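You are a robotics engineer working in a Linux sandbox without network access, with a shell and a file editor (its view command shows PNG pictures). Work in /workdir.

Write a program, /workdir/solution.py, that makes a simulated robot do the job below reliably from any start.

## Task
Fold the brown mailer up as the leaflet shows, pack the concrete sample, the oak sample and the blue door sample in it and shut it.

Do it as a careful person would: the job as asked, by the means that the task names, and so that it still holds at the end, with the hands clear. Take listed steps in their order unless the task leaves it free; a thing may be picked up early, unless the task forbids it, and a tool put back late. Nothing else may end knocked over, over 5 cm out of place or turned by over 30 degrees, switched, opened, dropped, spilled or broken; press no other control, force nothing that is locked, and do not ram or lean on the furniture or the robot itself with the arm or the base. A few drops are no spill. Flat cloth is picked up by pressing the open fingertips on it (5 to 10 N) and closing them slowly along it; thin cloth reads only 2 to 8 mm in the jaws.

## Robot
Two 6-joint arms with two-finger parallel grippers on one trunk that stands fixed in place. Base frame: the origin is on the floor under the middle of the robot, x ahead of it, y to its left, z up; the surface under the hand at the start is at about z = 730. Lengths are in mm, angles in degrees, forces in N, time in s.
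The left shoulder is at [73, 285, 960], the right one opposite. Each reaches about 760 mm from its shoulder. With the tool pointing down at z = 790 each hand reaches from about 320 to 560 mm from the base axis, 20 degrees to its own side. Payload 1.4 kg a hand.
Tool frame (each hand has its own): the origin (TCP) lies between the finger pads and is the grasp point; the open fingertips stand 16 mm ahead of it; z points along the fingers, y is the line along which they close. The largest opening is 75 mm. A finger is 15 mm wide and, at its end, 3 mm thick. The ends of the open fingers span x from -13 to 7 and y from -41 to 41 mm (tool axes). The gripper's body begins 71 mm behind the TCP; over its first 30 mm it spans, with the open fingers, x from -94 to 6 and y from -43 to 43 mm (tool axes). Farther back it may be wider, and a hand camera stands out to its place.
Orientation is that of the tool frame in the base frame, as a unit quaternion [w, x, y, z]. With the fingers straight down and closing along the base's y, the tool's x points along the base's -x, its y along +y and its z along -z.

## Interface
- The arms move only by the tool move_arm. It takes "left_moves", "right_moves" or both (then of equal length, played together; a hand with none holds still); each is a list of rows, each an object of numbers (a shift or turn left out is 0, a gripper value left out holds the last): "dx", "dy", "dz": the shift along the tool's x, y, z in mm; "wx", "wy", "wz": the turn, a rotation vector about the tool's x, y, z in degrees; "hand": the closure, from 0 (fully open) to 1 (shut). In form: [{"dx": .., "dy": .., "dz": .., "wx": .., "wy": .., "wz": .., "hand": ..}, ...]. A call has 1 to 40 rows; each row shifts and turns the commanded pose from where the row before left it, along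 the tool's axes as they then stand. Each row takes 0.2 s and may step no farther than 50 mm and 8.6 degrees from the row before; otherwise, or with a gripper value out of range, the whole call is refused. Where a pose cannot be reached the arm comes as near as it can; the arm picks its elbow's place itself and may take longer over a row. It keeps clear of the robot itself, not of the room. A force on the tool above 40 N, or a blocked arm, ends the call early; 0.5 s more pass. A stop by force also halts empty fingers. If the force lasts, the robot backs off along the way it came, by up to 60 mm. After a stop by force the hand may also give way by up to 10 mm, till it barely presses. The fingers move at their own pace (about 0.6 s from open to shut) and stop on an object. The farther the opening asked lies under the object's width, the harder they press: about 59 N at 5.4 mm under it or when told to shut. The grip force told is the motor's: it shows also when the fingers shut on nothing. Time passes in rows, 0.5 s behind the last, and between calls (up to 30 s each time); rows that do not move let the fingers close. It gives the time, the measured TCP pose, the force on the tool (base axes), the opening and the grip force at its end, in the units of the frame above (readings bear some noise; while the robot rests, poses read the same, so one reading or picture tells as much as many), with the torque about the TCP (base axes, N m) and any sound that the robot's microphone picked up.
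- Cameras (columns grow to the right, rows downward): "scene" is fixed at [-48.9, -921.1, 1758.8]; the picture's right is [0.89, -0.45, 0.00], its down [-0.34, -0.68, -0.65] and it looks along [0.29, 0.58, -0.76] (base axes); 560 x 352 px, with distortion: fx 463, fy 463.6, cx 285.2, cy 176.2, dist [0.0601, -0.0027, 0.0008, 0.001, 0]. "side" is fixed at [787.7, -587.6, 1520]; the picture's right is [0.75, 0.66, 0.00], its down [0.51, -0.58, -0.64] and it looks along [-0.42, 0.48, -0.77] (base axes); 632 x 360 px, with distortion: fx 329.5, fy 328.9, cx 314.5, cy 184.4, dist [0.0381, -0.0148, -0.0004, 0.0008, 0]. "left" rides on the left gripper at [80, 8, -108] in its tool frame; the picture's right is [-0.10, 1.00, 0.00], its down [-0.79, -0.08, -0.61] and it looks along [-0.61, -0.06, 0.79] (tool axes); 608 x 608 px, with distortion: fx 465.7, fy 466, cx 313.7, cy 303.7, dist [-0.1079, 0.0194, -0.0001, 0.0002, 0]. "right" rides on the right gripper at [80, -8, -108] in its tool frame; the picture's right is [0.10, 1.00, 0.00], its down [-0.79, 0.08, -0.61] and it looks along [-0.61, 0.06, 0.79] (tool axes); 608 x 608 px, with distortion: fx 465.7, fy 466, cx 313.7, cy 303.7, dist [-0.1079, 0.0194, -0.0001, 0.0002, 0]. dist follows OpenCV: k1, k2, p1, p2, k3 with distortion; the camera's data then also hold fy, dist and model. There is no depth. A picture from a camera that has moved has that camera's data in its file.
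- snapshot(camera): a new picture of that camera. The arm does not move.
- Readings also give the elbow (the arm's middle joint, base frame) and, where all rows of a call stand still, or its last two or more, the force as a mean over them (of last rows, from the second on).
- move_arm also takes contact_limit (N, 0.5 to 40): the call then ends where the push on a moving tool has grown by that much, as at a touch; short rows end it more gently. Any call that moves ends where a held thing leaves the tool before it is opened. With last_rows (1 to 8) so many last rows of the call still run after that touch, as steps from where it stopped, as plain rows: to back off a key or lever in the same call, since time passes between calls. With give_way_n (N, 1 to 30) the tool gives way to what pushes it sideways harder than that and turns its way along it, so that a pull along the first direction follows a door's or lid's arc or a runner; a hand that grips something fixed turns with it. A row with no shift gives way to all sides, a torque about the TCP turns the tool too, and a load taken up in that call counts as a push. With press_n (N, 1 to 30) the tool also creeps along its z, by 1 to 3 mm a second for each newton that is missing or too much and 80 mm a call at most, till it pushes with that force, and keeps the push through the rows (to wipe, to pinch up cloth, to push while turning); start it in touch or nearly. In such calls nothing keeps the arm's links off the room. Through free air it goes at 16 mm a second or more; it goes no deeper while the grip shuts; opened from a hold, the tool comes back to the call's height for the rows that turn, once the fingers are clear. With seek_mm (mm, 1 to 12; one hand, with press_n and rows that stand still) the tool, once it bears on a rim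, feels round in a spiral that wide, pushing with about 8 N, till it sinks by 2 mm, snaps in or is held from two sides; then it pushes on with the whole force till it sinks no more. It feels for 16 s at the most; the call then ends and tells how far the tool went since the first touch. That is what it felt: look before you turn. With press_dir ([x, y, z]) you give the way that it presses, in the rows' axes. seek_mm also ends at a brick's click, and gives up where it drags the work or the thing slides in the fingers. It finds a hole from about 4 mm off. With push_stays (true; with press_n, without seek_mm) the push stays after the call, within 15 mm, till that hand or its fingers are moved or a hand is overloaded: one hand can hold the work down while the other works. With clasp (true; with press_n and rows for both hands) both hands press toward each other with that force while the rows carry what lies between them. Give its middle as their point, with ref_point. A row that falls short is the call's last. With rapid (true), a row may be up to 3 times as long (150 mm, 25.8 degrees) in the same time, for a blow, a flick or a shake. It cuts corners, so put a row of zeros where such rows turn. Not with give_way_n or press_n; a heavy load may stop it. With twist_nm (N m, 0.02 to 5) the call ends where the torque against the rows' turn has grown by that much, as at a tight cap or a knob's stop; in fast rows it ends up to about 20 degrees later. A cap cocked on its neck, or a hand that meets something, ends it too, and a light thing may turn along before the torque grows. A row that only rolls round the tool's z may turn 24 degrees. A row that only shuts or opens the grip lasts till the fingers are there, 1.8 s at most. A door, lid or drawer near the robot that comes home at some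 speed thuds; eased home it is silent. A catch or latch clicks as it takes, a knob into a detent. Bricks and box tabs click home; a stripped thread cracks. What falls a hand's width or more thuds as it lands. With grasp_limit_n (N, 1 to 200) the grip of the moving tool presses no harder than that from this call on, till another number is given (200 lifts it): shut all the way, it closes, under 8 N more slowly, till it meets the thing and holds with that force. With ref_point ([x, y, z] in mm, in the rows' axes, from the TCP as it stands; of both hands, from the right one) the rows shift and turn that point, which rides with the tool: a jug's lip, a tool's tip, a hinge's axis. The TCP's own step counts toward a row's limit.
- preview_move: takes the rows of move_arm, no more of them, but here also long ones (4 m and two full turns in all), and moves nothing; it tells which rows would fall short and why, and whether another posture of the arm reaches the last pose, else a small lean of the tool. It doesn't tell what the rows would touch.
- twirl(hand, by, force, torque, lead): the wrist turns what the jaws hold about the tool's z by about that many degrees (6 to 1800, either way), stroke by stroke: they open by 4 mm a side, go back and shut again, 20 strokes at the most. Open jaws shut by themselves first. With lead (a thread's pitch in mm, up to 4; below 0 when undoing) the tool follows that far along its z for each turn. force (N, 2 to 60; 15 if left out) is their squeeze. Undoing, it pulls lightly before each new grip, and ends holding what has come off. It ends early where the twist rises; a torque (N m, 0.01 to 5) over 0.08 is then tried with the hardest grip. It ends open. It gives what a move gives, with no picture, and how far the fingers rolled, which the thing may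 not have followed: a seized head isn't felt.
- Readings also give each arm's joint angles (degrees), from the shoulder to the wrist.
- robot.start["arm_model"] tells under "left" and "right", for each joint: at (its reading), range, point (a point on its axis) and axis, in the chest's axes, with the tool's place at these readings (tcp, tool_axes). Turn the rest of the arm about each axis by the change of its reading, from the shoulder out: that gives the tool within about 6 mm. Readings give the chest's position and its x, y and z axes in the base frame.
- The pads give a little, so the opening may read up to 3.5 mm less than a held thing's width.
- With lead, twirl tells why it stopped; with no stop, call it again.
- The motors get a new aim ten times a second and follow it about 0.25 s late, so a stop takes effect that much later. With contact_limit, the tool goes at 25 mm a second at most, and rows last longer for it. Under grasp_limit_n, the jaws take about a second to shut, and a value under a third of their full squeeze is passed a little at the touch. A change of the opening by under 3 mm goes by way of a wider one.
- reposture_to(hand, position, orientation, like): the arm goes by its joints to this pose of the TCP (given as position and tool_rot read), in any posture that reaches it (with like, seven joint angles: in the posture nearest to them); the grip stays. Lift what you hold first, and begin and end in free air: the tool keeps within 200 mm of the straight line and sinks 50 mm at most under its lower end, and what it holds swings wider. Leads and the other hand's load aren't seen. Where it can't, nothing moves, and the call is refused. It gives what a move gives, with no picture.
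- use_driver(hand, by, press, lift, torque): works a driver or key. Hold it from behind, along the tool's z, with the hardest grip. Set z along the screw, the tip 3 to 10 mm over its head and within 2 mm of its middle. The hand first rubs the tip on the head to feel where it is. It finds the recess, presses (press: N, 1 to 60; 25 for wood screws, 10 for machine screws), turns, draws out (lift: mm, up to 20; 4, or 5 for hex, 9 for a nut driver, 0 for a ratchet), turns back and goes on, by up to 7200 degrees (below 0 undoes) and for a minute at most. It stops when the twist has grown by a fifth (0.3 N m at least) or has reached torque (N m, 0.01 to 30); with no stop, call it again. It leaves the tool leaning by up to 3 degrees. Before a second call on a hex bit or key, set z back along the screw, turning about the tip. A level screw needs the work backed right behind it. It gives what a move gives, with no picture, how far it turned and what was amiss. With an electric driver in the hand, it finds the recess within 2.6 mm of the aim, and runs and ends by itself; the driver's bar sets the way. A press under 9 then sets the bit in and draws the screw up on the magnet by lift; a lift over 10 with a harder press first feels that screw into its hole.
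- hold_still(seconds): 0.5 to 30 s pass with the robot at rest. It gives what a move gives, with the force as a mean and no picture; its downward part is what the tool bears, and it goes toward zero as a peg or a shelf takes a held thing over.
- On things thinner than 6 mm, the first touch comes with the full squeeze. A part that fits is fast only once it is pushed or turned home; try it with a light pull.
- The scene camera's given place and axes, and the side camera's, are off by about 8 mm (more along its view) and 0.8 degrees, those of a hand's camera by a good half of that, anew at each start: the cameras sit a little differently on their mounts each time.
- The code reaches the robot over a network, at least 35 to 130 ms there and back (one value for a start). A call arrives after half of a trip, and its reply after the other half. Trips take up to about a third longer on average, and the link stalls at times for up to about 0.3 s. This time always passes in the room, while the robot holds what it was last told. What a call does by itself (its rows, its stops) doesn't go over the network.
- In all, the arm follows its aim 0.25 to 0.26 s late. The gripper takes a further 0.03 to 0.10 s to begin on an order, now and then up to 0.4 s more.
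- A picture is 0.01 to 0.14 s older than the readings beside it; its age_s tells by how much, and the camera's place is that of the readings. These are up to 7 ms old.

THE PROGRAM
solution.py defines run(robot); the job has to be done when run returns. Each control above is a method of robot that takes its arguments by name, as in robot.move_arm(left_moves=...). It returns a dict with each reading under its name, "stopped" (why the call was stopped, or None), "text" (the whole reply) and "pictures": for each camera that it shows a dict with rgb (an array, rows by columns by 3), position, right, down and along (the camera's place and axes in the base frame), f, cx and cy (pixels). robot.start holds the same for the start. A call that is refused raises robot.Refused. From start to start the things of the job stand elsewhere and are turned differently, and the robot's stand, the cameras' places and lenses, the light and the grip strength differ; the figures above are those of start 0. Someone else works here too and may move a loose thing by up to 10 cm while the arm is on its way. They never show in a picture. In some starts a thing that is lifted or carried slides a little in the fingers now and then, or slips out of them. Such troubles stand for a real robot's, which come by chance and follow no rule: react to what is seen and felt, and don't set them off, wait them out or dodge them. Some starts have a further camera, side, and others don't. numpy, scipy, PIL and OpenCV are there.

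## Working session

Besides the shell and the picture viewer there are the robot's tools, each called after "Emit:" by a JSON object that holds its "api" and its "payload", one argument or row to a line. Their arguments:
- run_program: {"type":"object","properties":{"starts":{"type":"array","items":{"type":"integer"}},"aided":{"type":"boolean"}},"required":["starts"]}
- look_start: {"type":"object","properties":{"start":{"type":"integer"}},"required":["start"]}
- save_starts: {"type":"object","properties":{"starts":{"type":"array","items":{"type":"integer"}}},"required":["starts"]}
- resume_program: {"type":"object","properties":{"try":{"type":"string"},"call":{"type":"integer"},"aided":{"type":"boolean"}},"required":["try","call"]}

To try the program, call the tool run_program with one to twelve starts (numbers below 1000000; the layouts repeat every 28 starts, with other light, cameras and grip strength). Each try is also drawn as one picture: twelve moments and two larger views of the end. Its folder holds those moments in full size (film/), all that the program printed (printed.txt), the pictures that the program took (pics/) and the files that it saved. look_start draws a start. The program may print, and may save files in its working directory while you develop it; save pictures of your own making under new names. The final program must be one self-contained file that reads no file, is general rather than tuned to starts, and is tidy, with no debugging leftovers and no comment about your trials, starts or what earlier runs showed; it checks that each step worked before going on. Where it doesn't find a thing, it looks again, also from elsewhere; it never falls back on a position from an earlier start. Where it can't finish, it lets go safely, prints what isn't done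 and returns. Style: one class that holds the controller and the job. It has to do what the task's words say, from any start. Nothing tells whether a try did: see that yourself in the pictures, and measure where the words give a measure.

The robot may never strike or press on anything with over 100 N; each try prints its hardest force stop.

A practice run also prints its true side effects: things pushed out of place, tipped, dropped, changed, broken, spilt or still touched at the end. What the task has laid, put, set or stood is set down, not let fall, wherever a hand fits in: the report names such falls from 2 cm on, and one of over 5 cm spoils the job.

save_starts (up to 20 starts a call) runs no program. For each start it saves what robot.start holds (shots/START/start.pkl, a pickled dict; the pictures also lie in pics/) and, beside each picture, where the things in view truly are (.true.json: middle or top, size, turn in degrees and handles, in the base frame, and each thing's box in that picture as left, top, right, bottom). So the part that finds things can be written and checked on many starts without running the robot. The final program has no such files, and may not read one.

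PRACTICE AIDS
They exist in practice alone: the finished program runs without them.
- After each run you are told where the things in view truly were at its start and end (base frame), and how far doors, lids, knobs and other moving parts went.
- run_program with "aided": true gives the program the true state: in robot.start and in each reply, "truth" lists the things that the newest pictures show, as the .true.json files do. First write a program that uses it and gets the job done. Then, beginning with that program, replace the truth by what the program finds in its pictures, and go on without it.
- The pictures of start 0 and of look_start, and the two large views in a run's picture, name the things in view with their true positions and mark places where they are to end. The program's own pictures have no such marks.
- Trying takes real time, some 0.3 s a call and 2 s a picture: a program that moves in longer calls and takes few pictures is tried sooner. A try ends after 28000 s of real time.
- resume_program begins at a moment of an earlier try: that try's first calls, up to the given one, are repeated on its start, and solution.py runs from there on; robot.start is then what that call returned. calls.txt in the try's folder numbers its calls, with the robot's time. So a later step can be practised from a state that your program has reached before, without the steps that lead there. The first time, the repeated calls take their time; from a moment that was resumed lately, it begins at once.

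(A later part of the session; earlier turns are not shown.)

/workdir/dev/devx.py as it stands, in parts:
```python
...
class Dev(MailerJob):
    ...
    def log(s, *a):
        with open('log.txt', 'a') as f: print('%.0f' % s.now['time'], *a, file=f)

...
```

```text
truly, parts that move: brown mailer left inner wall turns from 90 (shut) to 0 (open) degrees: 0 at the start, 0 to 110.7 on the way, 94.5 at the end; brown mailer left wall top turns from 90 (shut) to 0 (open) degrees: 0 at the start, -0.8 to 96.8 on the way, 84.9 at the end; brown mailer left front ear turns from 90 (shut) to 0 (open) degrees: -0 at the start, -32.5 to 151.6 on the way, 89.5 at the end; brown mailer left outer wall turns from 90 (shut) to 0 (open) degrees: 0 at the start, -0.1 to 90.4 on the way, 89.6 at the end; brown mailer front wall turns from 90 (shut) to 0 (open) degrees: 0 at the start, 0 to 148.3 on the way, 86.6 at the end; brown mailer left back ear turns from 90 (shut) to 0 (open) degrees: 0 at the start, -3.8 to 155.3 on the way, 89.6 at the end; brown mailer back wall turns from 90 (shut) to 0 (open) degrees: -0 at the start, -0 to 91.1 on the way, 91 at the end; brown mailer right front ear turns from 90 (shut) to 0 (open) degrees: -0 at the start, -32.5 to 153.1 on the way, 89.5 at the end
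While I tried to pack the samples: stopped in row 11 (left hand): the force on the tool passed its limit at 52 N (the readings are from after the stop); the commanded pose is now the measured one
While I tried to pack the samples: stopped in row 11 (left hand): the force on the tool passed its limit at 44 N (the readings are from after the stop); the commanded pose is now the measured one
The mailer is folded, packed and shut.
t1185 {'Li': 94, 'Lt': 85, 'Lo': 90, 'Lfe': 90, 'Lbe': 90, 'Lw': 90, 'front': 87, 'Rfe': 90, 'Ro': 90, 'Rt': 83, 'Ri': 96, 'back': 91, 'lid': 91, 'tuck': 88, 'Rbe': 90, 'Rw': 91}

start 71: the program ran to its end; ended at 1049 s after 588 calls; force stops 2, the hardest at 46 N; side effects: none; picture: runs/073_start71/film.png
truly, at the start (base frame, mm): brown mailer middle [473.0, -152.0, 731.0], turned -127.0 degrees; concrete sample middle [298.0, 233.0, 738.0], turned 150.0 degrees; brown mailer inside top [476.0, -155.0, 733.0], turned -127.0 degrees; oak sample middle [405.0, 235.0, 738.0], turned 137.0 degrees; blue door sample middle [513.0, 235.0, 738.0], turned -104.0 degrees; brown mailer front wall middle [395.0, -93.0, 731.0], turned to 0.0 degrees (shut 90.0, open 0.0); brown mailer right front ear middle [319.0, -196.0, 731.0], turned to -0.0 degrees (shut 90.0, open 0.0); brown mailer left front ear middle [472.0, 8.0, 731.0], turned to -0.0 degrees (shut 90.0, open 0.0); brown mailer right outer wall middle [388.0, -264.0, 731.0], turned to -0.0 degrees (shut 90.0, open 0.0); brown mailer right wall top middle [364.0, -296.0, 731.0], turned to 0.0 degrees (shut 90.0, open 0.0); brown mailer left outer wall middle [557.0, -40.0, 731.0], turned to 0.0 degrees (shut 90.0, open 0.0); brown mailer right inner wall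 middle [341.0, -327.0, 731.0], turned to 0.0 degrees (shut 90.0, open 0.0); brown mailer back wall middle [551.0, -211.0, 731.0], turned to -0.0 degrees (shut 90.0, open 0.0); brown mailer right back ear middle [473.0, -312.0, 731.0], turned to 0.0 degrees (shut 90.0, open 0.0); brown mailer left wall top middle [581.0, -9.0, 731.0], turned to 0.0 degrees (shut 90.0, open 0.0); brown mailer left inner wall middle [605.0, 23.0, 731.0], turned to 0.0 degrees (shut 90.0, open 0.0)
truly, at the end (base frame, mm): brown mailer middle [486.0, 110.0, 792.0], turned -56.0 degrees; concrete sample middle [298.0, 233.0, 738.0], turned 150.0 degrees; brown mailer inside top [488.0, 111.0, 789.0], turned -56.0 degrees; oak sample middle [419.0, 297.0, 738.0], turned 111.0 degrees; blue door sample middle [493.0, 332.0, 738.0], turned -47.0 degrees; brown mailer left front ear middle [442.0, 224.0, 840.0], turned to 46.7 degrees (shut 90.0, open 0.0); brown mailer front wall middle [507.0, 124.0, 859.0], turned to 89.1 degrees (shut 90.0, open 0.0); brown mailer left outer wall middle [406.0, 225.0, 792.0], turned to -1.9 degrees (shut 90.0, open 0.0); brown mailer left wall top middle [382.0, 257.0, 792.0], turned to 0.0 degrees (shut 90.0, open 0.0); brown mailer left inner wall middle [364.0, 292.0, 793.0], turned to 9.3 degrees (shut 90.0, open 0.0); brown mailer left back ear middle [466.0, 218.0, 760.0], turned to 89.4 degrees (shut 90.0, open 0.0); brown mailer right front ear middle [567.0, 43.0, 832.0], turned to 88.3 degrees (shut 90.0, open 0.0); brown mailer back wall middle [524.0, 136.0, 733.0], turned to 82.0 degrees (shut 90.0, open 0.0); brown mailer right outer wall middle [576.0, 7.0, 795.0], turned to 26.8 degrees (shut 90.0, open 0.0)
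truly, parts that move: brown mailer front wall turns from 90 (shut) to 0 (open) degrees: 0 at the start, 0 to 149.7 on the way, 89.1 at the end; brown mailer right front ear turns from 90 (shut) to 0 (open) degrees: -0 at the start, -38.4 to 153.1 on the way, 88.3 at the end; brown mailer left front ear turns from 90 (shut) to 0 (open) degrees: -0 at the start, -38.4 to 83.3 on the way, 46.7 at the end; brown mailer right outer wall turns from 90 (shut) to 0 (open) degrees: -0 at the start, -0.1 to 90.5 on the way, 26.8 at the end; brown mailer right wall top turns from 90 (shut) to 0 (open) degrees: 0 at the start, -0.2 to 73.8 on the way, 39 at the end; brown mailer left outer wall turns from 90 (shut) to 0 (open) degrees: 0 at the start, -3.1 to 0.7 on the way, -1.9 at the end; brown mailer right inner wall turns from 90 (shut) to 0 (open) degrees: 0 at the start, -0.1 to 112.4 on the way, 64.7 at the end; brown mailer back wall turns from 90 (shut) to 0 (open) degrees: -0 at the start, -0 to 92.2 on the way, 82 at the end
While I tried to move the mailer: stopped in row 31 (right hand): the force on the tool passed its limit at 40 N (the readings are from after the stop); the commanded pose is now the measured one
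While I tried to move the mailer: a pose was out of reach
While I tried to roll the right side wall: I could not move the mailer
While I tried to move the mailer: stopped in row 4 (right hand): the force on the tool passed its limit at 46 N (the readings are from after the stop); the commanded pose is now the measured one
While I tried to lift the right side's edge: I could not move the mailer
While I tried to move the mailer: a place is out of reach
While I tried to move the mailer: a place is out of reach
While I tried to move the mailer: a place is out of reach
While I tried to lift the right side's edge: I could not move the mailer
While I tried to move the mailer: a place is out of reach
While I tried to move the mailer: a place is out of reach
While I tried to move the mailer: a place is out of reach
While I tried to roll the right side wall: I could not move the mailer
Stopped: I could not roll the right side wall. Not done: folding the mailer, packing the samples, shutting the mailer.
t1007 {'front': 89, 'Rfe': 88, 'Lfe': 47, 'Ro': 27, 'Rt': 39, 'Lo': -2, 'Ri': 65, 'back': 82, 'Rbe': 88, 'Li': 9, 'Lbe': 89, 'lid': -2, 'tuck': 13}

start 73: the program ran to its end; ended at 1087 s after 617 calls; force stops 0; side effects: none; picture: runs/073_start73/film.png
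truly, at the start (base frame, mm): brown mailer middle [497.0, -192.0, 731.0], turned 170.0 degrees; concrete sample middle [383.0, 34.0, 738.0], turned -111.0 degrees; brown mailer inside top [496.0, -196.0, 733.0], turned 170.0 degrees; oak sample middle [540.0, 173.0, 738.0], turned -31.0 degrees; blue door sample middle [514.0, 70.0, 738.0], turned 167.0 degrees; soap pump flange middle [320.0, 425.0, 760.0], turned -90.0 degrees; soap pump middle [390.0, 425.0, 778.0], turned -90.0 degrees; brown mailer right inner wall middle [281.0, -154.0, 731.0], turned to 0.0 degrees (shut 90.0, open 0.0); brown mailer right wall top middle [320.0, -161.0, 731.0], turned to 0.0 degrees (shut 90.0, open 0.0); swivel spout middle [509.0, 387.0, 842.0], turned 50.0 degrees; spout bush middle [300.0, 325.0, 747.0], turned -90.0 degrees; brown mailer right outer wall middle [359.0, -168.0, 731.0], turned to 0.0 degrees (shut 90.0, open 0.0); brown mailer right front ear middle [388.0, -75.0, 731.0], turned to -0.0 degrees (shut 90.0, open 0.0); spout trim ring middle [370.0, 325.0, 736.0], turned -90.0 degrees; brown mailer right back ear middle [355.0, -265.0, 731.0], turned to 0.0 degrees (shut 90.0, open 0.0); soap nozzle middle [461.0, 311.0, 742.0], turned 80.0 degrees
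truly, at the end (base frame, mm): brown mailer middle [397.0, -42.0, 731.0], turned -91.0 degrees; concrete sample middle [392.0, -102.0, 741.0], turned -88.0 degrees; brown mailer inside top [401.0, -42.0, 733.0], turned -91.0 degrees; oak sample middle [396.0, 20.0, 741.0], turned -95.0 degrees; blue door sample middle [393.0, -42.0, 741.0], turned -91.0 degrees; brown mailer left wall top middle [398.0, 58.0, 805.0], turned to 82.3 degrees (shut 90.0, open 0.0); brown mailer left front ear middle [362.0, 59.0, 769.0], turned to 89.5 degrees (shut 90.0, open 0.0); brown mailer left lid wing middle [399.0, 50.0, 775.0], turned to 90.2 degrees (shut 90.0, open 0.0); brown mailer right wall top middle [396.0, -142.0, 805.0], turned to 84.0 degrees (shut 90.0, open 0.0); brown mailer left outer wall middle [398.0, 62.0, 768.0], turned to 89.7 degrees (shut 90.0, open 0.0); brown mailer left inner wall middle [398.0, 54.0, 769.0], turned to 97.1 degrees (shut 90.0, open 0.0); brown mailer lid middle [397.0, -42.0, 802.0], turned to 91.2 degrees (shut 90.0, open 0.0); brown mailer left back ear middle [432.0, 58.0, 766.0], turned to 89.6 degrees (shut 90.0, open 0.0); brown mailer right front ear middle [359.0, -142.0, 769.0], turned to 89.5 degrees (shut 90.0, open 0.0); brown mailer front wall middle [333.0, -41.0, 768.0], turned to 85.8 degrees (shut 90.0, open 0.0); brown mailer tuck flap middle [338.0, -41.0, 767.0], turned to 88.4 degrees (shut 90.0, open 0.0)
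truly, parts that move: brown mailer right inner wall turns from 90 (shut) to 0 (open) degrees: 0 at the start, -0.1 to 111.2 on the way, 95.4 at the end; brown mailer right wall top turns from 90 (shut) to 0 (open) degrees: 0 at the start, -0.2 to 99.1 on the way, 84 at the end; brown mailer right outer wall turns from 90 (shut) to 0 (open) degrees: 0 at the start, -0.1 to 90.3 on the way, 89.6 at the end; brown mailer right front ear turns from 90 (shut) to 0 (open) degrees: -0 at the start, -27.9 to 151.3 on the way, 89.5 at the end; brown mailer right back ear turns from 90 (shut) to 0 (open) degrees: 0 at the start, -1.2 to 153.4 on the way, 89.6 at the end; brown mailer right lid wing turns from 90 (shut) to 0 (open) degrees: 0 at the start, 0 to 171.7 on the way, 91.1 at the end; brown mailer lid turns from 90 (shut) to 0 (open) degrees: -0 at the start, -19.8 to 91.2 on the way, 91.2 at the end; brown mailer back wall turns from 90 (shut) to 0 (open) degrees: -0 at the start, -0 to 91.1 on the way, 91 at the end
While I tried to pack the samples: the fingers missed the concrete sample
The mailer is folded, packed and shut.
t1087 {'Rw': 91, 'Rbe': 90, 'Rt': 84, 'Ri': 95, 'Ro': 90, 'lid': 91, 'back': 91, 'Rfe': 90, 'front': 86, 'Lfe': 90, 'Lo': 90, 'Lt': 82, 'Lbe': 90, 'tuck': 88, 'Li': 97, 'Lw': 90}

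start 75: the program ran to its end; ended at 1088 s after 606 calls; force stops 0; side effects: none; picture: runs/073_start75/film.png
truly, at the start (base frame, mm): brown mailer middle [431.0, -119.0, 731.0], turned -110.0 degrees; concrete sample middle [376.0, 306.0, 738.0], turned -140.0 degrees; brown mailer inside top [435.0, -120.0, 733.0], turned -110.0 degrees; oak sample middle [504.0, 248.0, 738.0], turned 136.0 degrees; blue door sample middle [634.0, 187.0, 738.0], turned 118.0 degrees; soap pump flange middle [370.0, 525.0, 760.0], turned -90.0 degrees; brown mailer front wall middle [339.0, -86.0, 731.0], turned to 0.0 degrees (shut 90.0, open 0.0); soap pump middle [440.0, 525.0, 778.0], turned -90.0 degrees; spout bush middle [350.0, 425.0, 747.0], turned -90.0 degrees; brown mailer right front ear middle [297.0, -206.0, 731.0], turned to -0.0 degrees (shut 90.0, open 0.0); brown mailer left front ear middle [383.0, 34.0, 731.0], turned to -0.0 degrees (shut 90.0, open 0.0); swivel spout middle [559.0, 487.0, 842.0], turned 50.0 degrees; brown mailer right outer wall middle [384.0, -250.0, 731.0], turned to -0.0 degrees (shut 90.0, open 0.0); spout trim ring middle [420.0, 425.0, 736.0], turned -90.0 degrees; brown mailer left outer wall middle [478.0, 13.0, 731.0], turned to 0.0 degrees (shut 90.0, open 0.0); brown mailer right wall top middle [370.0, -288.0, 731.0], turned to 0.0 degrees (shut 90.0, open 0.0)
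truly, at the end (base frame, mm): brown mailer middle [388.0, -44.0, 731.0], turned -90.0 degrees; concrete sample middle [383.0, -105.0, 741.0], turned -87.0 degrees; brown mailer inside top [392.0, -44.0, 733.0], turned -90.0 degrees; blue door sample middle [384.0, -45.0, 741.0], turned 90.0 degrees; brown mailer left wall top middle [388.0, 57.0, 805.0], turned to 82.7 degrees (shut 90.0, open 0.0); brown mailer left front ear middle [352.0, 57.0, 768.0], turned to 89.5 degrees (shut 90.0, open 0.0); brown mailer right wall top middle [388.0, -144.0, 805.0], turned to 84.0 degrees (shut 90.0, open 0.0); brown mailer left lid wing middle [390.0, 48.0, 775.0], turned to 90.7 degrees (shut 90.0, open 0.0); brown mailer left outer wall middle [388.0, 60.0, 768.0], turned to 89.7 degrees (shut 90.0, open 0.0); brown mailer left inner wall middle [388.0, 53.0, 769.0], turned to 96.7 degrees (shut 90.0, open 0.0); brown mailer lid middle [388.0, -44.0, 802.0], turned to 91.2 degrees (shut 90.0, open 0.0); brown mailer left back ear middle [422.0, 56.0, 766.0], turned to 89.6 degrees (shut 90.0, open 0.0); brown mailer right front ear middle [352.0, -144.0, 768.0], turned to 89.5 degrees (shut 90.0, open 0.0); brown mailer front wall middle [324.0, -43.0, 768.0], turned to 86.3 degrees (shut 90.0, open 0.0); brown mailer tuck flap middle [329.0, -43.0, 767.0], turned to 88.4 degrees (shut 90.0, open 0.0); brown mailer right outer wall middle [388.0, -147.0, 768.0], turned to 89.7 degrees (shut 90.0, open 0.0)
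truly, parts that move: brown mailer front wall turns from 90 (shut) to 0 (open) degrees: 0 at the start, 0 to 145.6 on the way, 86.3 at the end; brown mailer right front ear turns from 90 (shut) to 0 (open) degrees: -0 at the start, -24.9 to 152.8 on the way, 89.5 at the end; brown mailer left front ear turns from 90 (shut) to 0 (open) degrees: -0 at the start, -24.9 to 149.5 on the way, 89.5 at the end; brown mailer right outer wall turns from 90 (shut) to 0 (open) degrees: -0 at the start, -0.6 to 90.4 on the way, 89.7 at the end; brown mailer left outer wall turns from 90 (shut) to 0 (open) degrees: 0 at the start, -0.2 to 90.4 on the way, 89.7 at the end; brown mailer right wall top turns from 90 (shut) to 0 (open) degrees: 0 at the start, -0.1 to 98.7 on the way, 84 at the end; brown mailer right inner wall turns from 90 (shut) to 0 (open) degrees: 0 at the start, -0.1 to 111.7 on the way, 95.4 at the end; brown mailer right back ear turns from 90 (shut) to 0 (open) degrees: 0 at the start, -1.3 to 154 on the way, 89.6 at the end
While I tried to pack the samples: stopped in row 8 (left hand): the held thing left the tool; the commanded pose is now the measured one
The mailer is folded, packed and shut.
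t1088 {'Ri': 95, 'Rt': 84, 'Rfe': 90, 'Ro': 90, 'Rbe': 90, 'front': 86, 'Lfe': 90, 'Lt': 83, 'Li': 97, 'Lo': 90, 'Lbe': 90, 'back': 91, 'Lw': 91, 'lid': 91, 'Rw': 91, 'tuck': 88}

start 77: the program ran to its end; ended at 1095 s after 615 calls; force stops 0; side effects: none; picture: runs/073_start77/film.png
truly, at the start (base frame, mm): brown mailer middle [475.0, -92.0, 731.0], turned -134.0 degrees; concrete sample middle [354.0, 264.0, 738.0], turned -168.0 degrees; brown mailer inside top [478.0, -94.0, 733.0], turned -134.0 degrees; oak sample middle [621.0, 198.0, 738.0], turned -32.0 degrees; blue door sample middle [478.0, 176.0, 738.0], turned -69.0 degrees; soap pump flange middle [370.0, 525.0, 760.0], turned -90.0 degrees; brown mailer right front ear middle [317.0, -115.0, 731.0], turned to -0.0 degrees (shut 90.0, open 0.0); soap pump middle [440.0, 525.0, 778.0], turned -90.0 degrees; spout bush middle [350.0, 425.0, 747.0], turned -90.0 degrees; brown mailer right outer wall middle [377.0, -192.0, 731.0], turned to -0.0 degrees (shut 90.0, open 0.0); brown mailer right wall top middle [349.0, -220.0, 731.0], turned to 0.0 degrees (shut 90.0, open 0.0); brown mailer front wall middle [405.0, -23.0, 731.0], turned to 0.0 degrees (shut 90.0, open 0.0); brown mailer right inner wall middle [322.0, -248.0, 731.0], turned to 0.0 degrees (shut 90.0, open 0.0); swivel spout middle [559.0, 487.0, 842.0], turned 50.0 degrees; spout trim ring middle [420.0, 425.0, 736.0], turned -90.0 degrees; brown mailer right back ear middle [455.0, -251.0, 731.0], turned to 0.0 degrees (shut 90.0, open 0.0)
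truly, at the end (base frame, mm): brown mailer middle [387.0, -48.0, 731.0], turned -90.0 degrees; concrete sample middle [386.0, -111.0, 741.0], turned -85.0 degrees; brown mailer inside top [391.0, -48.0, 733.0], turned -90.0 degrees; oak sample middle [387.0, 11.0, 741.0], turned -95.0 degrees; blue door sample middle [385.0, -50.0, 741.0], turned -90.0 degrees; brown mailer left wall top middle [387.0, 52.0, 805.0], turned to 83.4 degrees (shut 90.0, open 0.0); brown mailer left front ear middle [351.0, 52.0, 768.0], turned to 89.5 degrees (shut 90.0, open 0.0); brown mailer right wall top middle [388.0, -148.0, 805.0], turned to 82.7 degrees (shut 90.0, open 0.0); brown mailer left lid wing middle [388.0, 43.0, 775.0], turned to 90.6 degrees (shut 90.0, open 0.0); brown mailer left outer wall middle [387.0, 55.0, 768.0], turned to 89.7 degrees (shut 90.0, open 0.0); brown mailer left inner wall middle [387.0, 48.0, 769.0], turned to 96.0 degrees (shut 90.0, open 0.0); brown mailer right front ear middle [352.0, -149.0, 768.0], turned to 89.5 degrees (shut 90.0, open 0.0); brown mailer lid middle [388.0, -48.0, 802.0], turned to 91.2 degrees (shut 90.0, open 0.0); brown mailer left back ear middle [420.0, 52.0, 766.0], turned to 89.6 degrees (shut 90.0, open 0.0); brown mailer right outer wall middle [388.0, -152.0, 768.0], turned to 89.7 degrees (shut 90.0, open 0.0); brown mailer right lid wing middle [389.0, -140.0, 775.0], turned to 90.8 degrees (shut 90.0, open 0.0)
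truly, parts that move: brown mailer right front ear turns from 90 (shut) to 0 (open) degrees: -0 at the start, -28.4 to 154.4 on the way, 89.5 at the end; brown mailer right outer wall turns from 90 (shut) to 0 (open) degrees: -0 at the start, -0.6 to 90.3 on the way, 89.7 at the end; brown mailer right wall top turns from 90 (shut) to 0 (open) degrees: 0 at the start, -0.1 to 98.9 on the way, 82.7 at the end; brown mailer front wall turns from 90 (shut) to 0 (open) degrees: 0 at the start, -0.1 to 147.4 on the way, 86.5 at the end; brown mailer right inner wall turns from 90 (shut) to 0 (open) degrees: 0 at the start, 0 to 111.1 on the way, 96.7 at the end; brown mailer right back ear turns from 90 (shut) to 0 (open) degrees: 0 at the start, -1.3 to 154.3 on the way, 89.6 at the end; brown mailer back wall turns from 90 (shut) to 0 (open) degrees: -0 at the start, -0.1 to 91.1 on the way, 91 at the end; brown mailer left front ear turns from 90 (shut) to 0 (open) degrees: -0 at the start, -28.4 to 148.2 on the way, 89.5 at the end
While I tried to pack the samples: the fingers missed the oak sample
The mailer is folded, packed and shut.
t1095 {'Rfe': 90, 'Ro': 90, 'Rt': 83, 'front': 86, 'Ri': 97, 'Rbe': 90, 'back': 91, 'Lfe': 90, 'Lo': 90, 'Rw': 91, 'Lt': 83, 'Lbe': 90, 'Li': 96, 'lid': 91, 'tuck': 88, 'Lw': 91}
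```

```bash
cd /workdir/runs; for s in 93 71; do echo == $s; awk '/MARK peeled/{p=1} p' 073_start$s/log.txt | cut -c1-190 | sed 's/roll_side>//' | awk '/LOOK/{n++} {print} n==2{exit}' | grep -v "lock r" ; done
```

```text
== 93
722 MARK peeled {'Rfe': 88, 'front': 79, 'Lfe': 82, 'Ro': 0, 'Rt': -1, 'Ri': 12, 'Rbe': 89, 'Lt': 1, 'Li': 14, 'Lo': 0, 'Lbe': 92, 'back': 69, 'Lw': 0, 'lid': 10, 'Rw': 0, 'tuck': 18}
722 STEP roll the right side wall
724    grip_ear>fly l(14 98 115) e(1 -2 -1) F(-3 4 -1) w52  
726    grip_ear l(54 101 48) e(-1 1 0) F(-3 2 0) w52  
727    grip_ear l(55 101 48) e(-0 1 -0) F(0 -0 0) w2 box(-1 4 0) Lbe=89 
730    grip_ear l(39 102 38) e(-3 2 -7) F(-7 2 24) w2 Lbe=90 back=85 
733    tip_lid_back>fly r(-18 -21 219) e(-1 -1 1) F(0 0 2) w0  
736    tip_lid_back r(131 -20 223) e(-2 0 -2) F(-3 0 0) w0 lid=-20 tuck=8 
739     box(1 3 0)  
741    tip_lid_back r(16 -20 231) e(1 -0 -0) F(2 1 -0) w0 lid=-6 tuck=12 
744    look>park>watch_from r(-148 -177 332) e(2 0 2) F(0 -0 -1) w75  
744 LOOK 22 [ 435.3 -131.3    0.2] off [-1.3  3.3 -0.2] n [0.1] front=79+17 Lfe=82-11 Lbe=90-2 back=85+1 lid=-6-1 tuck=12+5
748    slip_under>fly r(-0 -280 52) e(-0 -1 3) F(-3 3 0) w0 box(-1 3 -0)  
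749    slip_under r(-1 -264 13) e(-1 -1 1) F(-1 -0 1) w0  
751    slip_under r(1 -241 3) e(1 -4 -1) F(2 -8 4) w0 Rt=0 Ri=14 
752    steer>glide r(-0 -239 21) e(-0 -2 -3) F(2 -2 -2) w0 Ro=4 Rt=2 Ri=17 
755    steer>glide r(5 -215 78) e(1 -1 0) F(0 -2 -1) w0 Ro=19 Rt=8 Ri=26 back=86 
757    steer>glide r(7 -163 112) e(-1 4 2) F(2 -2 -0) w0 Ro=47 Rt=10 Ri=28 back=85 
759    steer>glide r(8 -123 115) e(-2 3 3) F(2 -3 0) w0 Ro=70 Rt=7 Ri=24 Lbe=91 
761    steer>glide r(13 -100 104) e(-0 1 -1) F(-1 -0 1) w6 Rfe=89 Ro=88 Rt=5 Ri=21 
762    steer>glide r(13 -95 94) e(-2 2 1) F(-1 0 4) w32 box(-3 5 -1) Rfe=90 Ro=90 Rt=13 Ri=32 Rbe=91 
763    steer>glide r(14 -88 79) e(-2 -1 -1) F(-1 -0 4) w42 Rfe=92 Rt=39 Ri=37 Rbe=92 
765    steer>glide r(17 -86 61) e(2 -5 -3) F(-0 -1 3) w44 Rfe=95 Rt=67 Ri=44 Rbe=90 Lbe=92 
766    steer>glide r(18 -82 51) e(4 -2 2) F(1 -1 3) w44 Rt=65 Ri=60 
767    steer>glide r(18 -83 41) e(6 2 5) F(-0 -1 3) w39 Rfe=93 Rt=61 Ri=82 
768    steer>glide r(18 -85 31) e(6 6 4) F(2 -1 2) w33 Rfe=91 Rt=57 Ri=97 
780    lock l(45 100 42) e(0 0 -5) F(-3 1 12) w2 Rt=60 Ri=111 Rbe=91 back=82 
798    lock>brace r(16 -98 24) e(6 2 3) F(2 1 -0) w9 Ri=111 Rbe=90 back=83 
799    lock>brace r(12 -98 20) e(2 1 -0) F(2 1 15) w9  
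800    let_go l(48 98 48) e(3 -2 1) F(-1 -0 0) w2  
802    let_go l(45 100 46) e(1 0 -0) F(-1 1 -0) w30  
803    let_go>lift_off l(-19 99 117) e(2 -1 1) F(1 -2 0) w30 front=83 
805    let_go r(16 -99 23) e(6 1 3) F(-0 0 1) w9 box(-5 5 -2)  
806    let_go r(16 -97 24) e(6 2 4) F(2 1 -0) w30 box(-5 -3 -2) Rfe=89 Ro=89 Rt=62 Ri=100 Rbe=89 
807    let_go>lift_off r(-52 -98 92) e(-1 2 -1) F(2 -0 -1) w30 box(-59 -11 -10) tilt14 Rt=57 Ri=102 Lbe=91 
810    look>park>watch_from l(-165 267 326) e(1 0 0) F(1 -0 -0) w74 tilt14  
813    look>park>watch_from r(-154 -176 329) e(0 -0 -2) F(-0 0 -1) w75 box(-67 -168 22) tilt71 Rfe=88 Ro=48 Rt=38 Ri=69 Lt=0 Li=13 
814 LOOK 25 [ 381.1 -271.5  -66.8] off [ 21.4 -22.4  88.8] n [27.  37.9 58.9] Rfe=88+22 front=83-13 Lfe=82-10 Ro=48+58 Rt=38+45 Ri=69+28 Rbe=89+9 Li=13+4 back=83+3 lid=-6+1 tuck=12+5
== 71
754 MARK peeled {'front': 81, 'Rfe': 89, 'Lfe': 47, 'Ro': 0, 'Rt': 1, 'Lo': 0, 'Ri': 15, 'back': 64, 'Rbe': 89, 'Lt': 2, 'Li': 12, 'Rw': 0, 'Lbe': 93, 'lid': 10, 'tuck': 18, 'Lw': 0}
754 STEP roll the right side wall
757    grip_ear>fly l(23 100 122) e(-1 -0 1) F(-3 4 -1) w52  
758    grip_ear l(58 101 50) e(-1 1 2) F(-4 3 1) w52  
759    grip_ear l(58 100 50) e(-0 0 1) F(-1 -1 0) w2 Rbe=88 Lbe=90 
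762    grip_ear l(38 107 38) e(-4 7 -7) F(-6 2 25) w2 box(-1 -13 1) back=85 
765    tip_lid_back>fly r(-17 -21 218) e(-1 -1 0) F(1 1 1) w0 back=86 
769    tip_lid_back r(130 -19 224) e(-3 1 -1) F(-4 -1 0) w0 lid=-20 tuck=8 
771      
773    tip_lid_back r(15 -20 228) e(-1 -0 -3) F(2 0 0) w0 lid=-6 tuck=13 
776    look>park>watch_from r(-152 -148 324) e(1 0 2) F(-0 -0 -1) w75 box(1 -14 1)  
777 LOOK 24 [ 427.1 -131.     4.6] off [ -2.9 -10.8   0.4] n [0.1] front=81+5 Lfe=47+24 back=86+2 Lbe=90-7 lid=-6-4 tuck=13+5
781    slip_under>fly r(-0 -280 48) e(-0 -1 -0) F(3 -3 -2) w0 box(-3 -11 0)  
782    slip_under r(-1 -264 11) e(-1 -1 0) F(-1 0 1) w0  
784    slip_under r(-0 -240 4) e(-0 -3 -1) F(0 -3 -2) w0 Rt=2 Ri=16 
785    steer>glide r(0 -238 21) e(0 -1 -2) F(1 -2 -2) w0 Ro=5 Rt=3 Ri=18 
788    steer>glide r(3 -214 77) e(-1 -1 -1) F(2 -3 -1) w0 tilt1 Ro=20 Rt=8 Lo=1 Ri=26 
791    steer>glide r(9 -166 112) e(1 1 2) F(2 -3 -0) w0 Ro=46 Rt=9 Ri=28 
793    steer>glide r(10 -122 116) e(-0 5 5) F(1 -2 1) w0 Ro=71 Rt=8 Ri=26 
794    steer>glide r(12 -100 105) e(-1 2 0) F(1 -2 1) w6 Ro=88 Rt=5 Ri=22 Rbe=89 
796    steer>glide r(12 -95 93) e(-3 2 1) F(-1 -0 4) w32 Rfe=90 Ro=90 Rt=13 Ri=34 Rbe=90 Lbe=91 
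797    steer>glide r(12 -89 76) e(-3 -2 -4) F(-0 0 4) w41 box(-5 -10 -1) Rt=40 Ri=40 Rbe=91 
798    steer>glide r(18 -88 61) e(2 -8 -2) F(1 1 2) w45 Rfe=91 Rt=53 Ri=59 Rbe=90 
800    steer>glide r(18 -85 51) e(4 -5 2) F(0 0 3) w45 Rfe=93 Rt=70 Ri=56 
801    steer>glide r(19 -83 40) e(6 1 5) F(-0 -2 4) w39 Rt=74 Ri=68 
802    steer>glide r(15 -87 28) e(3 5 1) F(1 1 2) w33 Rfe=90 Ro=89 Rt=73 Ri=82 
814    lock l(44 105 43) e(0 3 -4) F(-6 2 15) w2 Rt=69 Ri=106 back=83 
835    lock>brace r(14 -98 24) e(4 1 3) F(2 -1 -2) w9 Rfe=90 Ri=111 Rbe=90 Lbe=92 
836    lock>brace r(8 -99 18) e(-2 0 -2) F(0 1 16) w8 box(-5 -9 -2)  
838    let_go l(47 99 57) e(3 -3 11) F(-3 0 -6) w2 tilt2 Rt=70 Ri=110 Lbe=89 
839    let_go l(62 93 71) e(18 -10 25) F(-1 0 -2) w30 tilt1 Rt=69 Ri=111 Lbe=90 
841    let_go>lift_off l(-7 91 136) e(14 -12 20) F(-1 1 -1) w30 tilt1 front=83 
842    let_go r(13 -100 22) e(3 -1 2) F(0 0 -0) w9 box(-7 -9 -1)  
843    let_go r(14 -100 22) e(4 -0 2) F(1 2 1) w30 box(-6 -17 -1) Rfe=89 Ro=89 Rt=64 Ri=98 Rbe=89 
845    let_go>lift_off r(-52 -99 92) e(-1 1 -1) F(-3 -1 -1) w30 box(-59 -27 -8) tilt14 Rt=61 
848    look>park>watch_from l(-163 260 336) e(-22 -8 -8) F(1 -0 -0) w74 tilt14  
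851    look>park>watch_from r(-157 -144 321) e(2 -1 -2) F(-0 -0 -1) w75 box(-92 -154 22) tilt43 Ro=48 Rt=40 Lo=1 Ri=66 back=68 Rbe=87 Lt=1 Lbe=89 
852 LOOK 27 [ 420.  -295.8   -2.5] off [-49.6  12.6  29.5] n [21.  20.  30.6] front=83+3 Rfe=89+2 Lfe=47+25 Ro=48+43 Rt=40+44 Ri=66+30 back=68+36 Rbe=87+3 Li=11+3 Lbe=89-7 lid=-6+13 tuck=13+
```

```bash
cat > /workdir/dev/c.py <<'EOF'
import glob,re
for f in sorted(glob.glob('/workdir/runs/073*/log.txt')):
    L=open(f).read().split('\n'); cur={}; out=[]; on=False; n=0; nl=0
    for l in L:
        for k,v in re.findall(r' (\w+)=(-?\d+)(?= |$)',l): cur[k]=int(v)
        if 'grip_ear l' in l or 'grip_ear r' in l:
            n+=1
            if n==3: on=True; out.append(re.search(r'e\(.*?\) F\(.*?\)',l).group(0))
        if on and ('LOOK' in l or 'grip_ear' in l or 'steer' in l): out.append(str(cur.get('back')))
        if on and 'steer' in l: last=(cur.get('Rt'),cur.get('Ri'))
        if on and 'lock' in l: out.append('front %d'%cur['front']); out.append(str(last)); break
    print(f.split('/')[-2][-2:],' '.join(out))
EOF
python /workdir/dev/c.py; cd /workdir/runs; grep -B5 -A1 "passed its" 073_start69/log.txt | cut -c1-200 | grep -v SAMPLES; grep -B5 "LOOK" 073_start51/log.txt | grep -B3 -A3 "set_sample_down" | cut -c1-200 | head -12
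```

```text
44 e(-3 2 -6) F(-6 2 24) 85 85 86 86 86 86 86 86 86 86 86 86 86 front 86 (98, 58)
51 e(-2 3 -6) F(-7 2 25) 85 86 86 86 86 86 86 86 86 86 86 86 86 front 85 (98, 54)
62 e(-3 0 -6) F(-6 2 25) 86 86 86 86 86 86 86 86 86 86 86 86 86 front 85 (98, 54)
63 e(-2 2 -7) F(-4 2 24) 86 86 86 87 86 86 86 86 86 86 86 86 86 front 86 (98, 56)
64 e(-2 3 -6) F(-5 3 23) 85 85 86 86 86 86 86 86 86 86 86 86 86 front 86 (99, 56)
69 e(-4 2 -7) F(-4 0 23) 85 85 85 86 85 85 85 85 85 85 85 86 86 front 86 (98, 54)
71 e(-4 7 -7) F(-6 2 25) 85 86 86 86 86 86 86 86 86 86 86 86 86 front 81 (73, 82)
73 e(-3 3 -7) F(-7 2 26) 85 86 86 86 86 86 86 86 86 86 86 86 86 front 86 (99, 53)
75 e(-3 3 -7) F(-6 3 25) 86 86 86 86 86 86 86 86 86 86 86 86 86 front 86 (99, 53)
77 e(-4 3 -7) F(-6 3 24) 86 86 86 86 86 86 86 86 86 86 86 86 86 front 86 (99, 54)
93 e(-3 2 -7) F(-7 2 24) 85 85 85 86 85 85 85 85 85 85 85 85 85 front 79 (57, 97)
95 e(-4 3 -7) F(-5 1 24) 85 86 86 86 86 86 86 86 86 86 86 86 86 front 81 (74, 81)
871    put_in>spread>glide l(1 -3 10) e(-0 -0 -1) F(-1 1 -0) w51 box(-2 1 0)  
872    put_in>spread l(1 -3 10) e(-0 -0 -1) F(-0 0 0) w37  
874    put_in>spread l(1 -3 119) e(-0 -1 -2) F(0 0 -2) w37  
876    look>park>watch_from l(-115 174 324) e(1 1 -2) F(-1 -1 -2) w75  
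877 LOOK 27 [387.9 -43.2   0.3] off [-1.9  4.2 -0.3] n [0.] front=86+1 back=85+2 lid=-5-3 tuck=12+5
880 STOP stopped in row 11 (left hand): the force on the tool passed its limit at 52 N (the readings are from after the stop); the commanded pose is now the measured one
881    grasp>close_look>fly l(85 349 122) e(-2 -1 -0) F(0 -0 -1) w69 box(-2 4 -0)  
--
911    put_in>spread>glide l(0 -2 11) e(-1 1 -0) F(0 -2 -1) w52  
912    put_in>spread l(1 -3 12) e(-0 -0 1) F(-2 1 -0) w38  
913    put_in>spread l(0 -4 120) e(-1 -2 -1) F(-0 -0 -2) w38  
916    look>park>watch_from l(-116 176 326) e(-0 -1 0) F(-0 -1 1) w75  
916 LOOK 29 [388.  -43.2   0.2] off [-2.   4.2 -0.2] n [0.] front=86+1 back=85+2 lid=-5-3 tuck=12+5
920 STOP stopped in row 11 (left hand): the force on the tool passed its limit at 44 N (the readings are from after the stop); the commanded pose is now the measured one
921    grasp>close_look>fly l(89 354 122) e(-1 -0 1) F(-3 -1 1) w69  
136    transfer>set_sample_down l(-271 295 5) e(0 -1 -1) F(0 -0 -0) w52  
136    clear_one>set_aside l(-271 296 36) e(0 -0 -0) F(-1 -2 -2) w52  
138    set_aside>close_look>fly l(-296 264 87) e(0 0 1) F(2 2 -1) w69  
138 close oak [546.5 191.  -12.6] -0,1/0 0.80
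--
841    look>park>watch_from r(-103 -259 324) e(-0 -2 0) F(1 -1 1) w75  
842 LOOK 25 [388.8 -39.9   0.3] off [ 0.2 -3.1 -0.3] n [0.] back=86+2 front=86+1 lid=-4-3 tuck=8+4
--
880    transfer>set_sample_down l(2 -35 9) e(-1 2 0) F(1 -2 5) w47  
880    transfer>set_sample_down l(2 -36 9) e(-1 1 -0) F(0 -1 0) w52  
882    pack_one>put_in l(2 -36 118) e(-1 1 -1) F(1 -1 -1) w52  
882 inside con[ -2. -32.  11.]/0/0 oak[158. 233.   8.]/-13/0 blu[-28. 253.   8.]/-16/0
```

```bash
cd /workdir/runs; for s in 073_start93 073_start71 073_start95 069_start43; do echo == $s; awk '/MARK ears/{p=1} /MARK peeled/{p=0} p' $s/log.txt | cut -c1-175 | sed 's/peel_side>//' | grep -B4 -A2 -m1 " front=[0-7]\| front=8[0-2]\b" | grep -v MARK; done; echo; grep -n "Lfe=" 073_start71/log.txt | sed -n 3,16p | cut -c1-170
```

```text
== 073_start93
674    peel>fly r(-20 -222 59) e(0 4 2) F(2 -1 -0) w74  
675    peel r(-18 -218 15) e(2 3 1) F(1 0 0) w74  
677    peel>braced r(-19 -200 10) e(2 16 4) F(1 -7 10) w75 l(-28 152 1) e(-3 2 -4) F(1 7 25) w0 Rt=0 
680    peel>braced r(-13 -162 22) e(5 34 -16) F(2 -0 1) w74 l(-28 152 0) e(-3 2 -5) F(-1 4 24) w0 Rfe=125 Rbe=118 
682    peel>braced r(-18 -212 25) e(0 1 0) F(2 0 -1) w74 l(-30 155 -1) e(-5 5 -6) F(-1 1 26) w0 Rfe=88 front=79 Rbe=89 
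683    peel r(-20 -229 72) e(-1 -0 -0) F(-0 0 -2) w74  
686    peel>lift_off l(-38 161 73) e(-1 -1 -0) F(3 -2 -0) w0  
== 073_start71
704    peel>fly r(-18 -225 59) e(2 0 2) F(-1 0 1) w75  
705    peel r(-19 -221 16) e(1 0 2) F(0 0 1) w75  
708    peel>braced r(-21 -206 7) e(-1 9 2) F(-2 -8 11) w75 l(-30 151 3) e(-5 1 -2) F(-1 8 29) w0 Rt=0 
710    peel>braced r(-12 -153 22) e(6 44 -15) F(-6 4 17) w74 l(-30 152 2) e(-5 2 -3) F(-1 5 28) w0 box(-2 -12 0) front=87 Rfe=132 Rbe=112 
712    peel>braced r(-19 -211 24) e(-1 2 -1) F(2 -0 -0) w75 l(-31 155 1) e(-6 5 -4) F(-1 1 26) w0 front=81 Rfe=89 Rbe=89 
714    peel r(-20 -228 71) e(-1 1 -1) F(1 0 -2) w75  
716    peel>lift_off l(-37 160 72) e(-0 -2 -0) F(0 0 -1) w0  
== 073_start95
647    peel>fly l(-19 225 57) e(1 -1 1) F(-1 -0 0) w75  
648    peel l(-20 220 16) e(1 -1 2) F(0 1 2) w75  
651    peel>braced l(-21 214 7) e(-1 -2 1) F(0 14 3) w75 r(-29 -150 1) e(-4 0 -4) F(1 -6 25) w0  
654    peel>braced l(-9 153 20) e(8 -44 -17) F(1 -2 5) w75 r(-29 -150 1) e(-4 -0 -4) F(-0 -3 25) w0 Lfe=125 Lt=0 Li=0 Lbe=132 
655    peel>braced l(-19 212 24) e(-1 -1 -1) F(2 -2 -0) w75 r(-29 -152 1) e(-4 -2 -4) F(1 -2 24) w0 front=81 Lfe=88 Lbe=92 
657    peel l(-19 227 71) e(-1 -1 -1) F(0 -0 -1) w75  
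660    peel>lift_off r(-38 -162 72) e(-1 -0 -1) F(-2 0 -1) w0  
== 069_start43
593    peel>fly r(-20 -226 57) e(0 -0 1) F(-3 2 1) w75  
594    peel r(-20 -221 15) e(0 -0 1) F(0 -0 1) w75  
596    peel>braced r(-19 -204 9) e(1 12 3) F(1 -8 11) w75 l(-30 152 2) e(-5 2 -3) F(-0 7 28) w0 Rt=0 
599    peel>braced r(-12 -162 21) e(5 34 -17) F(-2 -2 4) w75 l(-30 153 2) e(-5 3 -3) F(-0 5 26) w0 Rfe=127 Rbe=120 
601    peel>braced r(-18 -212 24) e(0 1 -1) F(1 1 -1) w75 l(-31 154 0) e(-6 4 -5) F(-1 2 26) w0 front=80 Rfe=89 Rbe=89 
603    peel r(-20 -229 71) e(-1 -1 -1) F(-0 0 -1) w75  
605    peel>lift_off l(-37 160 74) e(0 -2 1) F(1 -2 -1) w0  

144:308     front=150 Rfe=-38 Lfe=-38 
145:311    raise_front>follow l(-94 -44 53) e(0 1 2) F(0 0 -0) w0 front=87 Rfe=-18 Lfe=-18 
149:321 LOOK 8 [391.7 -92.  -97. ] off [11.2 -1.3 -0. ] n [0.2] front=87-0 Rfe=-18-1 Lfe=-18-1
169:371    raise_back>follow r(160 -35 218) e(1 0 1) F(-2 -2 -0) w0 Lfe=-17 back=79 Lbe=-1 lid=11 tuck=18 
203:456    fold_ear>follow l(-43 62 34) e(2 1 2) F(-2 0 1) w0 front=79 Lfe=28 
205:463    fold_ear>follow l(-22 103 31) e(-2 -1 -2) F(-1 -0 -2) w0 Lfe=32 
206:464    fold_ear l(-19 116 33) e(-1 -0 0) F(1 -0 -0) w0 Lfe=36 
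210:477 LOOK 13 [ 443.3 -101.5  -29.8] off [  3.3 -10.3   0.8] n [0.] front=79-0 Lfe=36+52 back=69+2
220:493 LOOK 14 [441.7 -99.   26.8] off [-6.9 -7.8  0.2] n [0.] front=87-1 Lfe=36+52 back=69+1
232:530 LOOK 15 [442.1 -98.3  26.8] off [-7.5 -8.1  0.2] n [0.] front=78-1 Rfe=89-2 Lfe=36+52 back=69+2
245:567 LOOK 16 [442.1 -98.7  26.8] off [-7.4 -7.8  0.2] n [0.] front=78-1 Lfe=36+36 back=69+1 Lbe=93-1
257:584 LOOK 17 [ 432.5 -130.8    0.7] off [ -2.7 -10.2   0.3] n [0.] front=86-0 Lfe=36+36 back=69+1
265:600    peel_side>peel>braced l(-18 210 23) e(1 -3 -2) F(-1 -0 -2) w74 r(-29 -153 0) e(-4 -3 -5) F(1 0 21) w0 Lfe=34 Lbe=93 
266:602    peel_side>peel l(-19 228 71) e(-1 -0 -1) F(0 -0 -2) w74 Lfe=36 
```

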